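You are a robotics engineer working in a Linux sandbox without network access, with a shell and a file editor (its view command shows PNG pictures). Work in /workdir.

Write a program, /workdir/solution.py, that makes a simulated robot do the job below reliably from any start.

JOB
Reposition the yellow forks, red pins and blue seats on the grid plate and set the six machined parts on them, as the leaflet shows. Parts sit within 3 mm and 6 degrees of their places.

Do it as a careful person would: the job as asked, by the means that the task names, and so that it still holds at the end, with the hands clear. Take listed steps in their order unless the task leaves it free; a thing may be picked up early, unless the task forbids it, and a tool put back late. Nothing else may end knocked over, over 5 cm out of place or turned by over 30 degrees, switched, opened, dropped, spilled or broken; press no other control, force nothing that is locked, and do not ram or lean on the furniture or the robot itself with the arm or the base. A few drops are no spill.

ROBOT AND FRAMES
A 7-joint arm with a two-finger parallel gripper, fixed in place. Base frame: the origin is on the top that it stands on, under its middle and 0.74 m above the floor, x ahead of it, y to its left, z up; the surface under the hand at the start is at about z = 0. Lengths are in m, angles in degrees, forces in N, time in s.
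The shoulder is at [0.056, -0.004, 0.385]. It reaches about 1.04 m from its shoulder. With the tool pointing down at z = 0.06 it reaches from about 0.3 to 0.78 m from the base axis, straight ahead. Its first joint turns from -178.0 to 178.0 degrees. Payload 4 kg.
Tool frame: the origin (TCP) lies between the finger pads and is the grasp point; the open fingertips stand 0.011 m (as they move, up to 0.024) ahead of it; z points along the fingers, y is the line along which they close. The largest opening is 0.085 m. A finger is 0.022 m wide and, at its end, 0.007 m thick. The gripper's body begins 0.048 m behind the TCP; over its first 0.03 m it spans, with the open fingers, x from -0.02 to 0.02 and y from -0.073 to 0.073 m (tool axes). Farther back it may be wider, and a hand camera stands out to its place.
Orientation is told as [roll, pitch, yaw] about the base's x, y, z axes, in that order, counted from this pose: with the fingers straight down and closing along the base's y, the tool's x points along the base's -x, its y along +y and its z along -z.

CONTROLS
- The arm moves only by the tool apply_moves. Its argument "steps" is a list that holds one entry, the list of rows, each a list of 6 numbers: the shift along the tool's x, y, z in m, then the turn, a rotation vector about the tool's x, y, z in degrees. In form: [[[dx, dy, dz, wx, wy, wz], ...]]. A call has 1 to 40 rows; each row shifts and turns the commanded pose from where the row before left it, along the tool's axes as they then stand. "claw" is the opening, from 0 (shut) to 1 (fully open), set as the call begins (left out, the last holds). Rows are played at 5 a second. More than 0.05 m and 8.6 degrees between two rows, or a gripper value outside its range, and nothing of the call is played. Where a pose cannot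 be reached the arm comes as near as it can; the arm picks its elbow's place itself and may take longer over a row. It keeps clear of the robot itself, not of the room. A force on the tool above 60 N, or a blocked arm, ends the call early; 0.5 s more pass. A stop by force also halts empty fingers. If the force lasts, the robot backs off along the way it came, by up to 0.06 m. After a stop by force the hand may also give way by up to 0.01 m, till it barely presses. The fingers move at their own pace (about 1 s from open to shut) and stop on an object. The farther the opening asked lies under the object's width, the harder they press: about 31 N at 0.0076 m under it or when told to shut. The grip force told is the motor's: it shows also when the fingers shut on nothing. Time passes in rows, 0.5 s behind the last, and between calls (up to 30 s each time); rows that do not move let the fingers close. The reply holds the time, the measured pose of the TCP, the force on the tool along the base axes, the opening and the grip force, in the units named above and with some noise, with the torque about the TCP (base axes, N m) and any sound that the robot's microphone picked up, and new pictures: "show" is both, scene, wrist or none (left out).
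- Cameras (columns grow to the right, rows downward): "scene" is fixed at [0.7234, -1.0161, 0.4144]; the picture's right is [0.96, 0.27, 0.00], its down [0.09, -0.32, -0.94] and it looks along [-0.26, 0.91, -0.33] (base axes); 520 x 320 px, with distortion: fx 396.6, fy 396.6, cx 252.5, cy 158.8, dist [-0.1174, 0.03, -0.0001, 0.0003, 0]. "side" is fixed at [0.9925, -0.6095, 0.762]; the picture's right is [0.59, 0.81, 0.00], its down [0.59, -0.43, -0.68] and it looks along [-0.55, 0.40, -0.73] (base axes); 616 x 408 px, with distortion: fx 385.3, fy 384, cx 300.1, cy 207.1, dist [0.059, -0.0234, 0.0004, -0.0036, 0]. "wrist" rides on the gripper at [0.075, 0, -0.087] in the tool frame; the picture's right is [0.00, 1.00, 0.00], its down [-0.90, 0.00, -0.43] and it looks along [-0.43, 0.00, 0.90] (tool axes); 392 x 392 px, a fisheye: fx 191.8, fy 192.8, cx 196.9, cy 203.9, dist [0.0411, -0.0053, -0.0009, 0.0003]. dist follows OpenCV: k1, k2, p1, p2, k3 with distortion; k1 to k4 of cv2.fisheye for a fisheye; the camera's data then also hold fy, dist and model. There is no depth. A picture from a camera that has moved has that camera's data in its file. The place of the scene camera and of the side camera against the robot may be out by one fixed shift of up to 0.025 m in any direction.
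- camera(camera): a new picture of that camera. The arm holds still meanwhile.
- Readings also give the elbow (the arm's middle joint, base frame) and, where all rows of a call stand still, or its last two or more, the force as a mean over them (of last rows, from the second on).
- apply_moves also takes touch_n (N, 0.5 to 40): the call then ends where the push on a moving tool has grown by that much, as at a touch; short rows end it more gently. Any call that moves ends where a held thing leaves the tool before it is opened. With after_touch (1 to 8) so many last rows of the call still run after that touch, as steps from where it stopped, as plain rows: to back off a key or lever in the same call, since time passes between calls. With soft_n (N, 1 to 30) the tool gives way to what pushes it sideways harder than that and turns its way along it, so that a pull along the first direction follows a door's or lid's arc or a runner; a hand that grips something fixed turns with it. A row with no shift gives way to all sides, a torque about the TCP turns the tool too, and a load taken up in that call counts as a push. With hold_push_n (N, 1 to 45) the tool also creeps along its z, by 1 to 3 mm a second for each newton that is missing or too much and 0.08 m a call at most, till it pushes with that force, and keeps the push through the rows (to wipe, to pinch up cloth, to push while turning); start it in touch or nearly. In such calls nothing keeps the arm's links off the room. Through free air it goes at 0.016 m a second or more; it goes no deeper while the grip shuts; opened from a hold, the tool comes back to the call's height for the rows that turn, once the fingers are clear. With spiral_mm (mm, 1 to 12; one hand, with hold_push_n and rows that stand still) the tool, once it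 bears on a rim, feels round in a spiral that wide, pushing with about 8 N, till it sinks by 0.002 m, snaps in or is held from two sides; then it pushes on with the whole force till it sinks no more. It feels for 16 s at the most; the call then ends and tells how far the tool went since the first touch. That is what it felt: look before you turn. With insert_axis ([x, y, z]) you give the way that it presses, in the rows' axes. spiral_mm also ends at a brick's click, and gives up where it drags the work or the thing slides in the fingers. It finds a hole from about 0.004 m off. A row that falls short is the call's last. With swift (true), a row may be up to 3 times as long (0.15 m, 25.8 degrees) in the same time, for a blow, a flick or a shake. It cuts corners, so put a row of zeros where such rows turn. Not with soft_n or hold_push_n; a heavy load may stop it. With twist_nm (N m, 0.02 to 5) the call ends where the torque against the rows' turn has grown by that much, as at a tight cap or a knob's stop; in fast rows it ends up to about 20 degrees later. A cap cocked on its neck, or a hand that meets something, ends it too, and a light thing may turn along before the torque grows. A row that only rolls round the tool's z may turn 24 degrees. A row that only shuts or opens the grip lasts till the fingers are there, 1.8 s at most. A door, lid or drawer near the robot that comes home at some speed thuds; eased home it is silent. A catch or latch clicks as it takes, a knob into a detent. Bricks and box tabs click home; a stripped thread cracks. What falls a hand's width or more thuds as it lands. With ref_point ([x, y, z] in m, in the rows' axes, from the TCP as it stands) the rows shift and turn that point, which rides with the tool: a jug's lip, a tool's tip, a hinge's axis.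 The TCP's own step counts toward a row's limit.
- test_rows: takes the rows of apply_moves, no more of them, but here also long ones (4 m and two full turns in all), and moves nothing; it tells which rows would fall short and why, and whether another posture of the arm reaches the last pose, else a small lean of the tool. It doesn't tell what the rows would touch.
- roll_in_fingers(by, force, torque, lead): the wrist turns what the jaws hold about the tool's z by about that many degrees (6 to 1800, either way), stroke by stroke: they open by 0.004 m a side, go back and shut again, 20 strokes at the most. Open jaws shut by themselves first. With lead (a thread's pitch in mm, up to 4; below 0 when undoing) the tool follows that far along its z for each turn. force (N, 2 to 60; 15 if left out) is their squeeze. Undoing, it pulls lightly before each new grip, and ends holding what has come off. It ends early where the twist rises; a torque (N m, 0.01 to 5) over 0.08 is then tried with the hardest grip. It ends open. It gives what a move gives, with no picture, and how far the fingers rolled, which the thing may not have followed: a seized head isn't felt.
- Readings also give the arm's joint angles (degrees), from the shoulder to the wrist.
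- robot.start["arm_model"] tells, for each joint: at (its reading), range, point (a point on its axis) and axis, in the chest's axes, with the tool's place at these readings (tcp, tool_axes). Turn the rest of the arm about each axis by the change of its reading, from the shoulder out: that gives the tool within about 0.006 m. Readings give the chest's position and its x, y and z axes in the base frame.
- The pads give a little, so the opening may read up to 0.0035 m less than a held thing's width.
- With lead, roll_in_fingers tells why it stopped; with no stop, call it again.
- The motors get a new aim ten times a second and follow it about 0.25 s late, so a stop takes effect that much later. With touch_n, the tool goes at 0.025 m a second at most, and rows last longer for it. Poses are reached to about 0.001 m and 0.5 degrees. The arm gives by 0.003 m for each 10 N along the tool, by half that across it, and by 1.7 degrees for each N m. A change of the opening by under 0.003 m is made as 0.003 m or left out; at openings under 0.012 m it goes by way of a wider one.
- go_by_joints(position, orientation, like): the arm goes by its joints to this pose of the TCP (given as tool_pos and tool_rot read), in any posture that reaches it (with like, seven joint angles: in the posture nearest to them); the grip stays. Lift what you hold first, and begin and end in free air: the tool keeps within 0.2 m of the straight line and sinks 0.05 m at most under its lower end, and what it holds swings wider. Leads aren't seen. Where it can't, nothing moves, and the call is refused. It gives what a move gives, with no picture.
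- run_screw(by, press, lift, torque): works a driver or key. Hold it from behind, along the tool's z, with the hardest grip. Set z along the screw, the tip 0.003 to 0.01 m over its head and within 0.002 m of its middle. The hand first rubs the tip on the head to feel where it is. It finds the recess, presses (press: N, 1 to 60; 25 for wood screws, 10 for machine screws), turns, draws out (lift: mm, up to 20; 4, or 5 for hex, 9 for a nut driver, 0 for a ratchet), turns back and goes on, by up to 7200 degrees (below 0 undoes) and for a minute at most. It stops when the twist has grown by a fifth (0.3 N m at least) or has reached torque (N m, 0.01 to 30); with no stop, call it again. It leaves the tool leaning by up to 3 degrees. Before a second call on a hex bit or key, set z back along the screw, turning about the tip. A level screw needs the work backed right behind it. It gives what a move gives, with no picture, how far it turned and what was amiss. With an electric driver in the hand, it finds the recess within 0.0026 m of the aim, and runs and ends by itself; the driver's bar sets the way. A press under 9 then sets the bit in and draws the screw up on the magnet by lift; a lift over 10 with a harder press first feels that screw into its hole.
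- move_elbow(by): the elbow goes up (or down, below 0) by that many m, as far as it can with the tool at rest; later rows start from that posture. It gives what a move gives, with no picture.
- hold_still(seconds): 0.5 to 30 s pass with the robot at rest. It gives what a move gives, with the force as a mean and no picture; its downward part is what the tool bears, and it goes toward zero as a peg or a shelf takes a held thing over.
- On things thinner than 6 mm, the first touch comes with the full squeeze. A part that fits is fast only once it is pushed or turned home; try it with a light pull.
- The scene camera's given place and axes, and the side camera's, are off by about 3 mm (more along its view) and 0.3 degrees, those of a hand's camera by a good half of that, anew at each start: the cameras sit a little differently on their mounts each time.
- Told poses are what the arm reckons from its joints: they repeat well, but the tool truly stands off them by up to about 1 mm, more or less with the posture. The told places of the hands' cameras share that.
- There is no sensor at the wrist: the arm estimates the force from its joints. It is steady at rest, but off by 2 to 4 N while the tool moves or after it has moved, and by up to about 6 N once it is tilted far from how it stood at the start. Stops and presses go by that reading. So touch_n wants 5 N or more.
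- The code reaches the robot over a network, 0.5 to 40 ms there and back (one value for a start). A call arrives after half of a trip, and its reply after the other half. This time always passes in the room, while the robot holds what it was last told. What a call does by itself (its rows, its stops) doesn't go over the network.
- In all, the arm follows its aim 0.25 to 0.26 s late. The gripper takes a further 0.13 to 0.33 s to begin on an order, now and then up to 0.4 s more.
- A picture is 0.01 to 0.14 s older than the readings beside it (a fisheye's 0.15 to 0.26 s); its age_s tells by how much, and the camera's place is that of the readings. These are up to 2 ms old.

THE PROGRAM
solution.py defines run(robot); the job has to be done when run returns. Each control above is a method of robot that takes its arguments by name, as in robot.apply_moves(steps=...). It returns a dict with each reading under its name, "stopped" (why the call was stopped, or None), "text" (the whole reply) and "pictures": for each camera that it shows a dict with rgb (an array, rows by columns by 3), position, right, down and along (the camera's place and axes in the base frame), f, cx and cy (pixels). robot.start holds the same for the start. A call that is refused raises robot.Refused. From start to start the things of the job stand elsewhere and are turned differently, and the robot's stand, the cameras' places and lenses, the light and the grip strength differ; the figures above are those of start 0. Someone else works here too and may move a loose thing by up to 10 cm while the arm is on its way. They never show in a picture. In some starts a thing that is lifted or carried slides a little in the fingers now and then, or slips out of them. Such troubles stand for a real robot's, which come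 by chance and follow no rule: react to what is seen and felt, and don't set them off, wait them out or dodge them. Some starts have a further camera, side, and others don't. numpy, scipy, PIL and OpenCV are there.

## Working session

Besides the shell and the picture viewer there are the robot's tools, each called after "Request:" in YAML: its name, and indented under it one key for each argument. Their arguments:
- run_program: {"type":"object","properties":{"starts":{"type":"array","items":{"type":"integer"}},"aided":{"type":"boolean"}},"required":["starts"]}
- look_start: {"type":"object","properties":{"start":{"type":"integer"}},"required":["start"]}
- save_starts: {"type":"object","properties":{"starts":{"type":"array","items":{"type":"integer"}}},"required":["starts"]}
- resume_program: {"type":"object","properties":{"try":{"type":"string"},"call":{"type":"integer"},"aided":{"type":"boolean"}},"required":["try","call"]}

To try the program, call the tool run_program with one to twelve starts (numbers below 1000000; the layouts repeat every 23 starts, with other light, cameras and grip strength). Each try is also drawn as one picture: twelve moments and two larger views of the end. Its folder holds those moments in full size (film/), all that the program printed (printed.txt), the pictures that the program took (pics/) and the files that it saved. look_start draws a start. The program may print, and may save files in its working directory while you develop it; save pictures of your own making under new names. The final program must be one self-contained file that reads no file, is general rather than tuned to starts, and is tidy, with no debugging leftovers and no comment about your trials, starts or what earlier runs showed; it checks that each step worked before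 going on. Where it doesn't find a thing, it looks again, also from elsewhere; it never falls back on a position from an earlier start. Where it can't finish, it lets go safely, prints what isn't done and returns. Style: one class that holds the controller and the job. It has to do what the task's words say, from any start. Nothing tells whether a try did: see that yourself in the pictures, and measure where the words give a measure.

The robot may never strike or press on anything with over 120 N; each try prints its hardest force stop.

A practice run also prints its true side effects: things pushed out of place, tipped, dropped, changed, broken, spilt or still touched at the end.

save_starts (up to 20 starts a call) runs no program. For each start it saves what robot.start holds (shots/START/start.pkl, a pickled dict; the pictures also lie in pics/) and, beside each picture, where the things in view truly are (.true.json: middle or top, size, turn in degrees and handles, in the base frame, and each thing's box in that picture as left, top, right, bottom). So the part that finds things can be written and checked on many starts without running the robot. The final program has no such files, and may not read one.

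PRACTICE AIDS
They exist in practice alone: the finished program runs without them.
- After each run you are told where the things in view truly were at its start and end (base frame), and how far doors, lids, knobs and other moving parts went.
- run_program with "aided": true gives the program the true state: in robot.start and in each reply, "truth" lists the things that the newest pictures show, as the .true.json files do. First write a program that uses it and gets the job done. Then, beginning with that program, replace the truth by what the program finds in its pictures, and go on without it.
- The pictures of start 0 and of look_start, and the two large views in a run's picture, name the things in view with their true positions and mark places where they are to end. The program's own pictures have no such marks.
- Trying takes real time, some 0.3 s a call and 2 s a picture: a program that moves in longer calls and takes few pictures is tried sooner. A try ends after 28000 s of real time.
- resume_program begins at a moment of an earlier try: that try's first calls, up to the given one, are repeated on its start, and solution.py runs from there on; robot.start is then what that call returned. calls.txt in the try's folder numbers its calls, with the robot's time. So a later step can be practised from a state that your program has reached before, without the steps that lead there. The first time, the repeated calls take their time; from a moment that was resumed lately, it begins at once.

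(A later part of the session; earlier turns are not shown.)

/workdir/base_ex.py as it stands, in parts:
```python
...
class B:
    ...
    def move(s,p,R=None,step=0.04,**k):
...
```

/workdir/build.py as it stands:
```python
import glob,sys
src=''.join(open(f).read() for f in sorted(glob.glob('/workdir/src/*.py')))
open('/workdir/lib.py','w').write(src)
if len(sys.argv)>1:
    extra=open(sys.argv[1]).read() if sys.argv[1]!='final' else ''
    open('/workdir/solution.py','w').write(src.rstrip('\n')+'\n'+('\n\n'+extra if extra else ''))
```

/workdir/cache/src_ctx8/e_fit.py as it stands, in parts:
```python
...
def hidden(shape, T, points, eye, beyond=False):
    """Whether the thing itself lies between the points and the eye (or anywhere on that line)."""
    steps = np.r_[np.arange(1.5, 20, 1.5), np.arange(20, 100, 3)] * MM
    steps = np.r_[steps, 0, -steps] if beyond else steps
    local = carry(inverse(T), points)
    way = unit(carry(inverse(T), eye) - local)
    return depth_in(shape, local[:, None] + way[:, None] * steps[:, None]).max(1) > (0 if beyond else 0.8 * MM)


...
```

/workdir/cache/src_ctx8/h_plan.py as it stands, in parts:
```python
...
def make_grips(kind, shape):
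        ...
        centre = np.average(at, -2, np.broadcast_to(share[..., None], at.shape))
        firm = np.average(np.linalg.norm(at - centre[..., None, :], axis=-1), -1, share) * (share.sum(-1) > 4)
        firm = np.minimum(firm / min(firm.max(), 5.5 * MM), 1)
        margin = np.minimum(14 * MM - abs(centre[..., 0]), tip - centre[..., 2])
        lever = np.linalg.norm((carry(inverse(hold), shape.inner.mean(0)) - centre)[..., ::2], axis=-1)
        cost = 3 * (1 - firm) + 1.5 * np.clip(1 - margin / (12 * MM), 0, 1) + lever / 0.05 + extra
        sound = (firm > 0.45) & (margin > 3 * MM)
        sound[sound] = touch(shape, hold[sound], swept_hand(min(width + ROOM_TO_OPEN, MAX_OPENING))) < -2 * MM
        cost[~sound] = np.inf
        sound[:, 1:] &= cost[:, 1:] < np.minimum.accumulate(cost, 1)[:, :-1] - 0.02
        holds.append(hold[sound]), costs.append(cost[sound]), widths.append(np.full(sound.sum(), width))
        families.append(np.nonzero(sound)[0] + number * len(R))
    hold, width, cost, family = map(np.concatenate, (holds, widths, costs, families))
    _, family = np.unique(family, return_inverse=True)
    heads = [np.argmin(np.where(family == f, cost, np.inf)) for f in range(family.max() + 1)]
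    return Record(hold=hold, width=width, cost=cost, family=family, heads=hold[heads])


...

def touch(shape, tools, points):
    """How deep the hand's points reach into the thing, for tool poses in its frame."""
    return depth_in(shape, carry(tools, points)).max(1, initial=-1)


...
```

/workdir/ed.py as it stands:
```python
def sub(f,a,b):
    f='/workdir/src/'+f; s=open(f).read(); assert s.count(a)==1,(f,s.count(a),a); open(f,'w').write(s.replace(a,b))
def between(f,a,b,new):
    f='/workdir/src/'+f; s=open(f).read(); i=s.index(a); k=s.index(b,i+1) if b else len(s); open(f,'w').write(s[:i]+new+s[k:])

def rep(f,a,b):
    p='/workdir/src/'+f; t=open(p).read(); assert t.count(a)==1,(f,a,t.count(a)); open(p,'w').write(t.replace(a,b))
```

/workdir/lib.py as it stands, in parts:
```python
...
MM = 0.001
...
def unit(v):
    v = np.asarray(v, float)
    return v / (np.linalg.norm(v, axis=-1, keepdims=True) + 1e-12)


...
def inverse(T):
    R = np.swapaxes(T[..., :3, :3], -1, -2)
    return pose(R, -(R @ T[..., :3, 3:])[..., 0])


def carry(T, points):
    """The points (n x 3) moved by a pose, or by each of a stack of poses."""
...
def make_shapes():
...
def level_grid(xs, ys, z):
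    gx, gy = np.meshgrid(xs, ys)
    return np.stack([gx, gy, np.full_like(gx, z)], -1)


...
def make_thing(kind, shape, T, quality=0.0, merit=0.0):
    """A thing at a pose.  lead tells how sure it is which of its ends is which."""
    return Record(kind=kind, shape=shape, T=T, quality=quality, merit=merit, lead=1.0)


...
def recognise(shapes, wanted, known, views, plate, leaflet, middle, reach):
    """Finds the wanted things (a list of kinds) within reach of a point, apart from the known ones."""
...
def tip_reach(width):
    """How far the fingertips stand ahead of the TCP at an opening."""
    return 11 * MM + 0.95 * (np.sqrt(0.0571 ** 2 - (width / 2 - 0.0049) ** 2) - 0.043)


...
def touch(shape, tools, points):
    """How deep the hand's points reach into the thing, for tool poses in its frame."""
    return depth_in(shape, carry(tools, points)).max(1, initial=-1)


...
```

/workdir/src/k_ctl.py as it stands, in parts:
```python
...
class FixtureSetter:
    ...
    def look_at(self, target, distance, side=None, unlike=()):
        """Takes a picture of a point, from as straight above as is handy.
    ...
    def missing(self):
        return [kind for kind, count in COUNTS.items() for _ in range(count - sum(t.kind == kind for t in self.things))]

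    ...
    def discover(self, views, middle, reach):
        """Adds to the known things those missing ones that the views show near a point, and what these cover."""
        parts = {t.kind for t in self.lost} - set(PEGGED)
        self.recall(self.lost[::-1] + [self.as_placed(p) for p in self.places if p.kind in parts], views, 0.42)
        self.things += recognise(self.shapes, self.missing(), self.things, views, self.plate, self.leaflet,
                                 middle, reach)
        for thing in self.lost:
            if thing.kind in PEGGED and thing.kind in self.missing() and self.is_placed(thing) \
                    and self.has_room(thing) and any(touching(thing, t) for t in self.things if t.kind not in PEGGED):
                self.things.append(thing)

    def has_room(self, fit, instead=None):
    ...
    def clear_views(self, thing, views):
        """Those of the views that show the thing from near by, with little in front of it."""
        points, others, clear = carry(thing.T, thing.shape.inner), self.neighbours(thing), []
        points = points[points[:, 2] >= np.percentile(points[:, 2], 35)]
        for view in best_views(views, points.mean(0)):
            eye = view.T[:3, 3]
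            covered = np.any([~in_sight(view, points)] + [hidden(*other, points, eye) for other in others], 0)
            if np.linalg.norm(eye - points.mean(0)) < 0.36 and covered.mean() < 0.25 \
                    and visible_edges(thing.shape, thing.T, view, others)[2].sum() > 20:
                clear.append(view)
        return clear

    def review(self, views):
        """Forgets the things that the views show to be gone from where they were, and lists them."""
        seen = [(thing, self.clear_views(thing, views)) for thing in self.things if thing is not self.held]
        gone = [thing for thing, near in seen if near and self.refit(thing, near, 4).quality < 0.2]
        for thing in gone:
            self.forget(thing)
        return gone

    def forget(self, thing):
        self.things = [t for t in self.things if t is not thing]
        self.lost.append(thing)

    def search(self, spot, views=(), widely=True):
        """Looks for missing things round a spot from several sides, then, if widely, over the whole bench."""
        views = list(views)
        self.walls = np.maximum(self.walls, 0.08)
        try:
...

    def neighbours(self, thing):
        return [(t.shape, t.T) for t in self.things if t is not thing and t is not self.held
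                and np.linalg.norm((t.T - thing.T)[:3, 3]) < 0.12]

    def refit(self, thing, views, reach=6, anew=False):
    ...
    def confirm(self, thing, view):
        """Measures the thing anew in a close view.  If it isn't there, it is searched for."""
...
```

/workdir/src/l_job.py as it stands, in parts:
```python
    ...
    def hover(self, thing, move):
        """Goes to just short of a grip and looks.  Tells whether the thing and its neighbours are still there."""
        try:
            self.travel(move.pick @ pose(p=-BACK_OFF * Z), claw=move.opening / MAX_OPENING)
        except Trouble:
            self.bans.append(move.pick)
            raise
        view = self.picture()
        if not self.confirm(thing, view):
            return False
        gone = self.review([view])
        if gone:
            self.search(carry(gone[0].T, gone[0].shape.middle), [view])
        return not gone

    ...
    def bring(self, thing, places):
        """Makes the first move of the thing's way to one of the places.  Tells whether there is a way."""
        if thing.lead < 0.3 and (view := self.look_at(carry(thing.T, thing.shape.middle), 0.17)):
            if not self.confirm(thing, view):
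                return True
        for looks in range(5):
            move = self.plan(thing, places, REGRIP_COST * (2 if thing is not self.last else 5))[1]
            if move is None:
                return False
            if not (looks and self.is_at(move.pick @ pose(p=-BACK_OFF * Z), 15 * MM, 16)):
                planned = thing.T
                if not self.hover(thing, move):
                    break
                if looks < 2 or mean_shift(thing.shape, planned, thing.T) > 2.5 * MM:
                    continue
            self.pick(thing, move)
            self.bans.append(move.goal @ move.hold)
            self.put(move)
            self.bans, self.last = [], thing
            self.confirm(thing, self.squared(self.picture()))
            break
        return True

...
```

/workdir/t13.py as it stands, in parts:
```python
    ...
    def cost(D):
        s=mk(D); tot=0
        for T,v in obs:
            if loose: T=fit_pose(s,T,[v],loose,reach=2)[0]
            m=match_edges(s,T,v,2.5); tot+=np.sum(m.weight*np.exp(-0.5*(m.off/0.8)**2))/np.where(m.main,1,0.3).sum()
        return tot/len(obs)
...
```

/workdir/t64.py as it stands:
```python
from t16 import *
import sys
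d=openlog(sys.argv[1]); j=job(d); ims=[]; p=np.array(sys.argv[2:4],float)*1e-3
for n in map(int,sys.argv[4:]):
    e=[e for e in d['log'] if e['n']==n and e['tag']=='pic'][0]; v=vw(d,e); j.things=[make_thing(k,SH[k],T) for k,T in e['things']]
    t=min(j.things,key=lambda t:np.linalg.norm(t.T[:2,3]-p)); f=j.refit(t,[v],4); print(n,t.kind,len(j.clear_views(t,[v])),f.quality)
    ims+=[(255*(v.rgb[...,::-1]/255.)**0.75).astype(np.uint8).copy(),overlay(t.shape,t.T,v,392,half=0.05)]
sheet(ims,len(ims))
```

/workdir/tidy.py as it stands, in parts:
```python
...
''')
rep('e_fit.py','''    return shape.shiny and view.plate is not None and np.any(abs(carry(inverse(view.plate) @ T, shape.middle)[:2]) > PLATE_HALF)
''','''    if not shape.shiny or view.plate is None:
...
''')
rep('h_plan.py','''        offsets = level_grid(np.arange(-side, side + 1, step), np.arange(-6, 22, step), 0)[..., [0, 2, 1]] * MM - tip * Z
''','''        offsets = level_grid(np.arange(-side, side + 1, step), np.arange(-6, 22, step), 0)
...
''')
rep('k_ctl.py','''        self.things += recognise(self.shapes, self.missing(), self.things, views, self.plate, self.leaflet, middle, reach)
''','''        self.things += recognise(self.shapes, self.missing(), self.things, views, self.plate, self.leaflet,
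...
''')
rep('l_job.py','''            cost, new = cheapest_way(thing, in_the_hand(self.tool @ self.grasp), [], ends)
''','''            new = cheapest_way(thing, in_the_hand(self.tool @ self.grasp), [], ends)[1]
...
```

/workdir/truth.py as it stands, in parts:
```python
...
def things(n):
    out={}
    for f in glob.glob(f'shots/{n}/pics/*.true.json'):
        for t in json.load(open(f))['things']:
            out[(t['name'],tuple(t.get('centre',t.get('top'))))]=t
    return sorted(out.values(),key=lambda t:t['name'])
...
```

```bash
cd /workdir && export OMP_NUM_THREADS=1 OPENBLAS_NUM_THREADS=1 && python3 - <<'E'
from ed import rep,between
rep('e_fit.py','''    """Whether the thing itself lies between the points and the eye (or anywhere on that line)."""
    steps = np.r_[np.arange(1.5, 20, 1.5), np.arange(20, 100, 3)] * MM
    steps = np.r_[steps, 0, -steps] if beyond else steps
    local = carry(inverse(T), points)
    way = unit(carry(inverse(T), eye) - local)
''','''    """Whether the thing lies between the points and the eye (or anywhere on that line)."""
    steps = np.r_[np.arange(1.5, 20, 1.5), np.arange(20, 100, 3)] * MM
    local = carry(inverse(T), points)
    way = unit(carry(inverse(T), eye) - local)
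    if beyond:
        steps = np.r_[steps, 0, -steps]
    else:
        local = local + way * np.maximum(np.sum((shape.middle - local) * way, 1, keepdims=True) - 0.062, 0)
''')
rep('k_ctl.py','''        points, others, clear = carry(thing.T, thing.shape.inner), self.neighbours(thing), []
''','''        points, clear = carry(thing.T, thing.shape.inner), []
        around, others = self.neighbours(thing, 0.36), self.neighbours(thing)
''')
rep('k_ctl.py','''[hidden(*other, points, eye) for other in others], 0)''','''[hidden(*other, points, eye) for other in around], 0)''')
rep('k_ctl.py','''    def neighbours(self, thing):
        return [(t.shape, t.T) for t in self.things if t is not thing and t is not self.held
                and np.linalg.norm((t.T - thing.T)[:3, 3]) < 0.12]
''','''    def neighbours(self, thing, reach=0.12):
        return [(t.shape, t.T) for t in self.things if t is not thing and t is not self.held
                and np.linalg.norm((t.T - thing.T)[:3, 3]) < reach]
''')
rep('k_ctl.py','''        seen = [(thing, self.clear_views(thing, views)) for thing in self.things if thing is not self.held]
''','''        seen = [(thing, self.clear_views(thing, views)) for thing in self.things if self.times_lost(thing) < 2]
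''')
rep('k_ctl.py','''        self.lost.append(thing)
''','''        self.lost.append(thing)

    def times_lost(self, thing):
        """How often such a thing was given up right where this one is."""
        return sum(t.kind == thing.kind and np.linalg.norm((t.T - thing.T)[:3, 3]) < 4 * MM for t in self.lost)
''')
rep('k_ctl.py','''        self.things += recognise(self.shapes, self.missing(), self.things, views, self.plate, self.leaflet,
                                 middle, reach)
''','''        phantoms = [t for t in self.lost if self.times_lost(t) > 3]
        self.things += recognise(self.shapes, self.missing(), self.things + phantoms, views, self.plate,
                                 self.leaflet, middle, reach)
''')
rep('k_ctl.py','''                self.things.append(thing)
''','''                self.things.append(make_thing(thing.kind, thing.shape, thing.T))
''')
rep('l_job.py','''        if not self.confirm(thing, view):
            return False
        gone''','''        if not self.confirm(thing, view):
            self.bans += [move.pick] * (self.times_lost(thing) > 1)
            return False
        gone''')
rep('l_job.py','''        if thing.lead < 0.3 and (view := self.look_at(carry(thing.T, thing.shape.middle), 0.17)):
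            if not self.confirm(thing, view):
                return True
''','''        if thing.lead < 0.3 and self.times_lost(thing) < 2:
            view = self.look_at(carry(thing.T, thing.shape.middle), 0.17)
            if view is not None and not self.confirm(thing, view):
                return True
''')
E
python3 build.py final; python3 t64.py 033_start136 741 166 51 68; grep -n "review(" src/*.py; sh odd.sh 033 >/dev/null; for d in runs/033*; do echo $d $(grep -c DROPPED $d/dbg.txt) $(grep -c SEARCH $d/dbg.txt); grep -E "forget" -A0 $d/dbg.txt | wc -l; done | paste - -
```

```text
51 seat 0 0.0
68 seat 0 0.0
src/k_ctl.py:310:    def review(self, views):
src/k_ctl.py:335:                    self.review(views)
src/k_ctl.py:343:                self.review(overview)
src/l_job.py:109:        gone = self.review([view])
runs/033_start130 3 5	9
runs/033_start132 10 12	23
runs/033_start134 4 6	13
runs/033_start136 1 23	45
runs/033_start138 8 8	15
runs/033_start139 3 1	1
runs/033_start140 7 9	19
runs/033_start141 5 4	10
runs/033_start142 9 9	17
runs/033_start143 13 15	29
runs/033_start144 7 7	13
runs/033_start145 5 19	9
```

```bash
cd /workdir && for r in 132 140 143; do echo == $r; grep -v REFUSED runs/033_start$r/dbg.txt | grep -B9 -A6 -E "did not go|grip on" | cut -c1-150; done
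```

```text
== 132
[391 t832] DROPPED seat [120.8 498.7 135.1]
*** Trying again: the seat slipped.
[391 t836] RECOVER seat 0.0
[392 t837] forget seat [164.  529.7  18.9]
[394 t840] SEARCH ['seat']
[402 t851] searched; missing []
[406 t866] confirm seat q 0.72 moved 0.8 1.8 err [-1.   0.   0.6] tilt 43/42  
[406 t866] PICK seat [112.6 460.9   3.5] tilt 43 w 38 open 47 -> ['E4'] tilt 0
[414 t894] grasp w 37.5 [-4.2  0.3 -0. ] [ 0.4 -2.1  0.1] err [ 1.   0.4 -0.6] tilt 2/1
*** Trying again: the seat did not go onto its place.
[414 t894] RECOVER seat 0.0375
[423 t911] lowered [490.5  31.6  55.6] [ -0.2   0.4 -19. ]
[424 t911] confirm seat q 0.84 moved 0.8 2.5 err [ 0.6  0.3 -0.5] tilt 0/0  
[428 t931] confirm seat q 0.76 moved 1.4 2.5 err [-0.1  1.5 -0.4] tilt 0/0  
[428 t931] PICK seat [671.9 437.5  -0.3] tilt 8 w 38 open 47 -> ['E4'] tilt 8
[436 t946] grasp w 38.1 [0.3 0.7 0.3] [-0.2  0.4  0. ] err [-0.8 -0.6 -0.4] tilt 0/0
== 140
[276 t567] RECOVER seat 0.0
[277 t569] forget seat [338.9 338.7  35.4]
[279 t572] SEARCH ['seat']
[285 t583] searched; missing []
[289 t594] confirm seat q 0.61 moved 13.0 14.3 err [ 2.4 -6.1  0.6] tilt 43/42  
[289 t594] PICK seat [372.8 307.4   3.5] tilt 22 w 38 open 47 -> ['F3'] tilt 23
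[294 t603] forget seat [372.8 307.4   3.5]
[294 t603] SEARCH ['seat']
[302 t614] searched; missing []
*** Trying again: the grip on the seat failed.
[307 t631] confirm seat q 0.74 moved 0.8 0.2 err [ 0.5 -0.6  0.6] tilt 43/43  
[307 t631] PICK seat [364.7 322.4   3.5] tilt 37 w 38 open 47 -> ['F3'] tilt 8
[318 t651] grasp w 37.8 [-0.3  0.4  0.2] [-0.   0.4  0.1] err [-0.3 -0.8  0.8] tilt 0/0
[320 t656] push True 4.9s [-0.4  0.   0.4] F [-1.4 -2.7 11. ]
[324 t660] confirm seat q 0.73 moved 0.9 0.4 err [-0.2 -0.4  0.2] tilt 0/0 PLACED 
[326 t665] confirm seat q 0.47 moved 4.9 144.1 err [ 0.8 -6.1  0.6] tilt 43/42  lead 0.78
== 143
[580 t1197] RECOVER steel bush 0.0
[581 t1199] forget steel bush [826.7 328.8  -0. ]
[583 t1202] SEARCH ['steel bush']
[589 t1210] searched; missing []
[593 t1223] confirm steel bush q 0.72 moved 0.9 0.1 err [-0.5  0.4 -0.7] tilt 180/180  
[593 t1223] PICK steel bush [739.5 300.4  38.6] tilt 30 w 28 open 38 -> bench tilt 66
[598 t1232] forget steel bush [739.5 300.4  38.6]
[598 t1232] SEARCH ['steel bush']
[607 t1248] searched; missing []
*** Trying again: the grip on the steel bush failed.
[609 t1257] confirm steel bush q 0.56 moved 0.6 1.0 err [-0.7 -0.6 -0.7] tilt 180/180  
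[609 t1257] PICK steel bush [738.3 299.4  38.6] tilt 60 w 28 open 38 -> bench tilt 36
[620 t1281] lowered [500.   13.7  27.1] [ 0.7 -0.2  1.8]
[621 t1281] confirm steel bush q 0.53 moved 2.2 1.4 err [-0.6  1.   0.8] tilt 84/84  
[626 t1293] confirm steel bush q 0.68 moved 0.3 1.0 err [-0.9  1.1  0.9] tilt 84/84  
[626 t1293] PICK steel bush [498.5  12.9  13.8] tilt 39 w 34 open 44 -> ['F3'] tilt 45
```

```bash
cd /workdir && sed -n 592,600p runs/033_start143/calls.txt | cut -c1-260; python3 - <<'E'
import pickle,glob,re,numpy as np
np.set_printoptions(precision=1,suppress=True)
for g in sorted(glob.glob('runs/0[23][0-9]_*/dbg.txt')):
    L=open(g).read().split('\n')
    for i,l in enumerate(L):
        m=re.match(r'\[(\d+) .*PICK (.*bush) .*w 28',l)
        if m:
            nxt=[x for x in L[i+1:i+6] if 'REFUSED' not in x]
            print(g[5:-8],l[:110],'FAILED' if any('grip on' in x for x in nxt[:5]) else '', [x[:70] for x in nxt if 'STOP' in x])
E
```

```text
592 1230.4 s apply_moves
593 1232.4 s apply_moves
594 1233.8 s apply_moves
595 1237.8 s go_by_joints
596 1241.8 s go_by_joints
597 1243.3 s apply_moves
598 1243.4 s camera
599 1244.8 s apply_moves
600 1246.9 s go_by_joints
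022_start22 [497 t944] PICK steel bush [112.1 253.4  38.6] tilt 38 w 28 open 38 -> bench tilt 59 FAILED []
022_start22 [510 t971] PICK steel bush [113.  253.5  38.6] tilt 38 w 28 open 38 -> bench tilt 59 FAILED []
022_start22 [523 t1000] PICK steel bush [112.4 252.3  38.6] tilt 45 w 28 open 38 -> bench tilt 51  []
023_start63 [645 t1244] PICK steel bush [549.1 330.3  58.6] tilt 38 w 28 open 38 -> bench tilt 59 FAILED []
023_start63 [695 t1352] PICK steel bush [549.6 332.6  58.6] tilt 38 w 28 open 38 -> bench tilt 59  []
025_start77 [465 t888] PICK nylon bush [ 803.6 -146.2   38.6] tilt 38 w 28 open 38 -> bench tilt 59 FAILED []
025_start77 [483 t924] PICK nylon bush [ 804.6 -148.    38.6] tilt 38 w 28 open 38 -> bench tilt 59 FAILED []
025_start77 [501 t959] PICK nylon bush [ 801.1 -147.3   38.6] tilt 45 w 28 open 38 -> bench tilt 51  []
031_start111 [380 t741] PICK steel bush [596.9 242.2  58.6] tilt 30 w 28 open 38 -> bench tilt 66  []
033_start143 [593 t1223] PICK steel bush [739.5 300.4  38.6] tilt 30 w 28 open 38 -> bench tilt 66 FAILED []
033_start143 [609 t1257] PICK steel bush [738.3 299.4  38.6] tilt 60 w 28 open 38 -> bench tilt 36  []
```

```bash
cd /workdir && export OMP_NUM_THREADS=1 OPENBLAS_NUM_THREADS=1 && cat > t65.py <<'E'
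from lib import *
SH=make_shapes()
for k,s in SH.items():
    g=s.grips
    for w in np.unique(g.width):
        m=g.width==w; tip=tip_reach(w)
        pad=level_grid(np.arange(-12,13,2)*MM,tip+np.arange(-38,2,2.0)*MM+MM,0).reshape(-1,3)[:,[0,2,1]]
        pts=np.r_[pad+(w/2+1.5*MM)*Y,pad-(w/2+1.5*MM)*Y]
        d=touch(s,g.hold[m],pts)
        print(k,round(w*1e3),m.sum(),'removed',(d>-0.3*MM).sum(),(d>0.5*MM).sum(),'families',len(set(g.family[m])),len(set(g.family[m][d<=-0.3*MM])))
E
python3 t65.py
```

```text
fork 14 6874 removed 4 0 families 194 194
fork 68 3678 removed 100 28 families 78 76
fork 80 2700 removed 0 0 families 94 94
pin 24 2272 removed 0 0 families 48 48
pin 46 1024 removed 0 0 families 96 96
seat 38 2986 removed 0 0 families 48 48
shaft 24 4172 removed 0 0 families 93 93
shaft 28 2811 removed 0 0 families 91 91
pillow block 32 2798 removed 0 0 families 48 48
pillow block 36 1176 removed 28 26 families 37 35
tie bar 15 4822 removed 0 0 families 93 93
tie bar 22 4553 removed 0 0 families 93 93
brass bush 28 1067 removed 573 550 families 48 43
brass bush 34 1826 removed 0 0 families 48 48
brass bush 39 3246 removed 0 0 families 96 96
steel bush 28 1067 removed 573 550 families 48 43
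steel bush 34 1826 removed 0 0 families 48 48
steel bush 39 3246 removed 0 0 families 96 96
nylon bush 28 1067 removed 573 550 families 48 43
nylon bush 34 1826 removed 0 0 families 48 48
nylon bush 39 3246 removed 0 0 families 96 96
```

```bash
cd /workdir && export OMP_NUM_THREADS=1 OPENBLAS_NUM_THREADS=1 && python3 - <<'E'
from ed import rep,between
rep('h_plan.py','''        cost[~sound] = np.inf
''','''        sound[sound] = touch(shape, hold[sound], shut_pads(width)) < -0.3 * MM
        cost[~sound] = np.inf
''')
rep('h_plan.py','''def touch(shape, tools, points):''','''def shut_pads(width):
    """Points on the pads just before they meet a thing of the width."""
    x, y, z = np.meshgrid(np.arange(-12, 13, 3) * MM, np.array([-1, 1]) * (width / 2 + 1.5 * MM),
                          tip_reach(width) + np.arange(1, -39, -3) * MM)
    return np.stack([x, y, z], -1).reshape(-1, 3)


def touch(shape, tools, points):''')
E
python3 build.py final; time python3 t65.py | grep -E "fork|steel|pillow"; (python3 t19.py 0 1 2 3 4 5 6 7 8 9 10 11 > o1 2>&1 &); python3 t19.py 12 13 14 15 16 17 18 19 20 21 22 > o2 2>&1; sleep 15; cat o1 o2
```

```text
fork 14 6870 removed 0 0 families 194 194
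fork 68 3586 removed 10 0 families 76 76
fork 80 2700 removed 0 0 families 94 94
pillow block 32 2798 removed 0 0 families 48 48
pillow block 36 1148 removed 0 0 families 35 35
steel bush 28 492 removed 0 0 families 43 43
steel bush 34 1826 removed 0 0 families 48 48
steel bush 39 3246 removed 0 0 families 96 96
0 picks 16 vias 0 sim 403 cpu 27
1 picks 16 vias 0 sim 416 cpu 29
2 picks 17 vias 0 sim 427 cpu 26
3 picks 17 vias 0 sim 431 cpu 32
4 picks 18 vias 0 sim 511 cpu 40
5 picks 19 vias 0 sim 510 cpu 54
6 picks 17 vias 0 sim 446 cpu 33
7 picks 17 vias 0 sim 472 cpu 33
8 picks 17 vias 0 sim 418 cpu 31
12 picks 16 vias 0 sim 454 cpu 24
13 picks 16 vias 0 sim 415 cpu 30
14 picks 15 vias 0 sim 362 cpu 21
15 picks 16 vias 0 sim 422 cpu 25
16 picks 16 vias 0 sim 422 cpu 27
17 picks 17 vias 0 sim 439 cpu 37
18 picks 16 vias 0 sim 409 cpu 37
19 picks 15 vias 0 sim 368 cpu 19
20 picks 17 vias 0 sim 454 cpu 32
21 picks 17 vias 0 sim 465 cpu 26
22 picks 18 vias 0 sim 495 cpu 34
real	0m14.229s
user	0m12.812s
sys	0m1.417s
```

```bash
cd /workdir && cat o1 | tail -3; python3 build.py x_drop.py
```

```text
7 picks 17 vias 0 sim 472 cpu 33
8 picks 17 vias 0 sim 418 cpu 31
9 picks 18 vias 0 sim 455 cpu 27
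```

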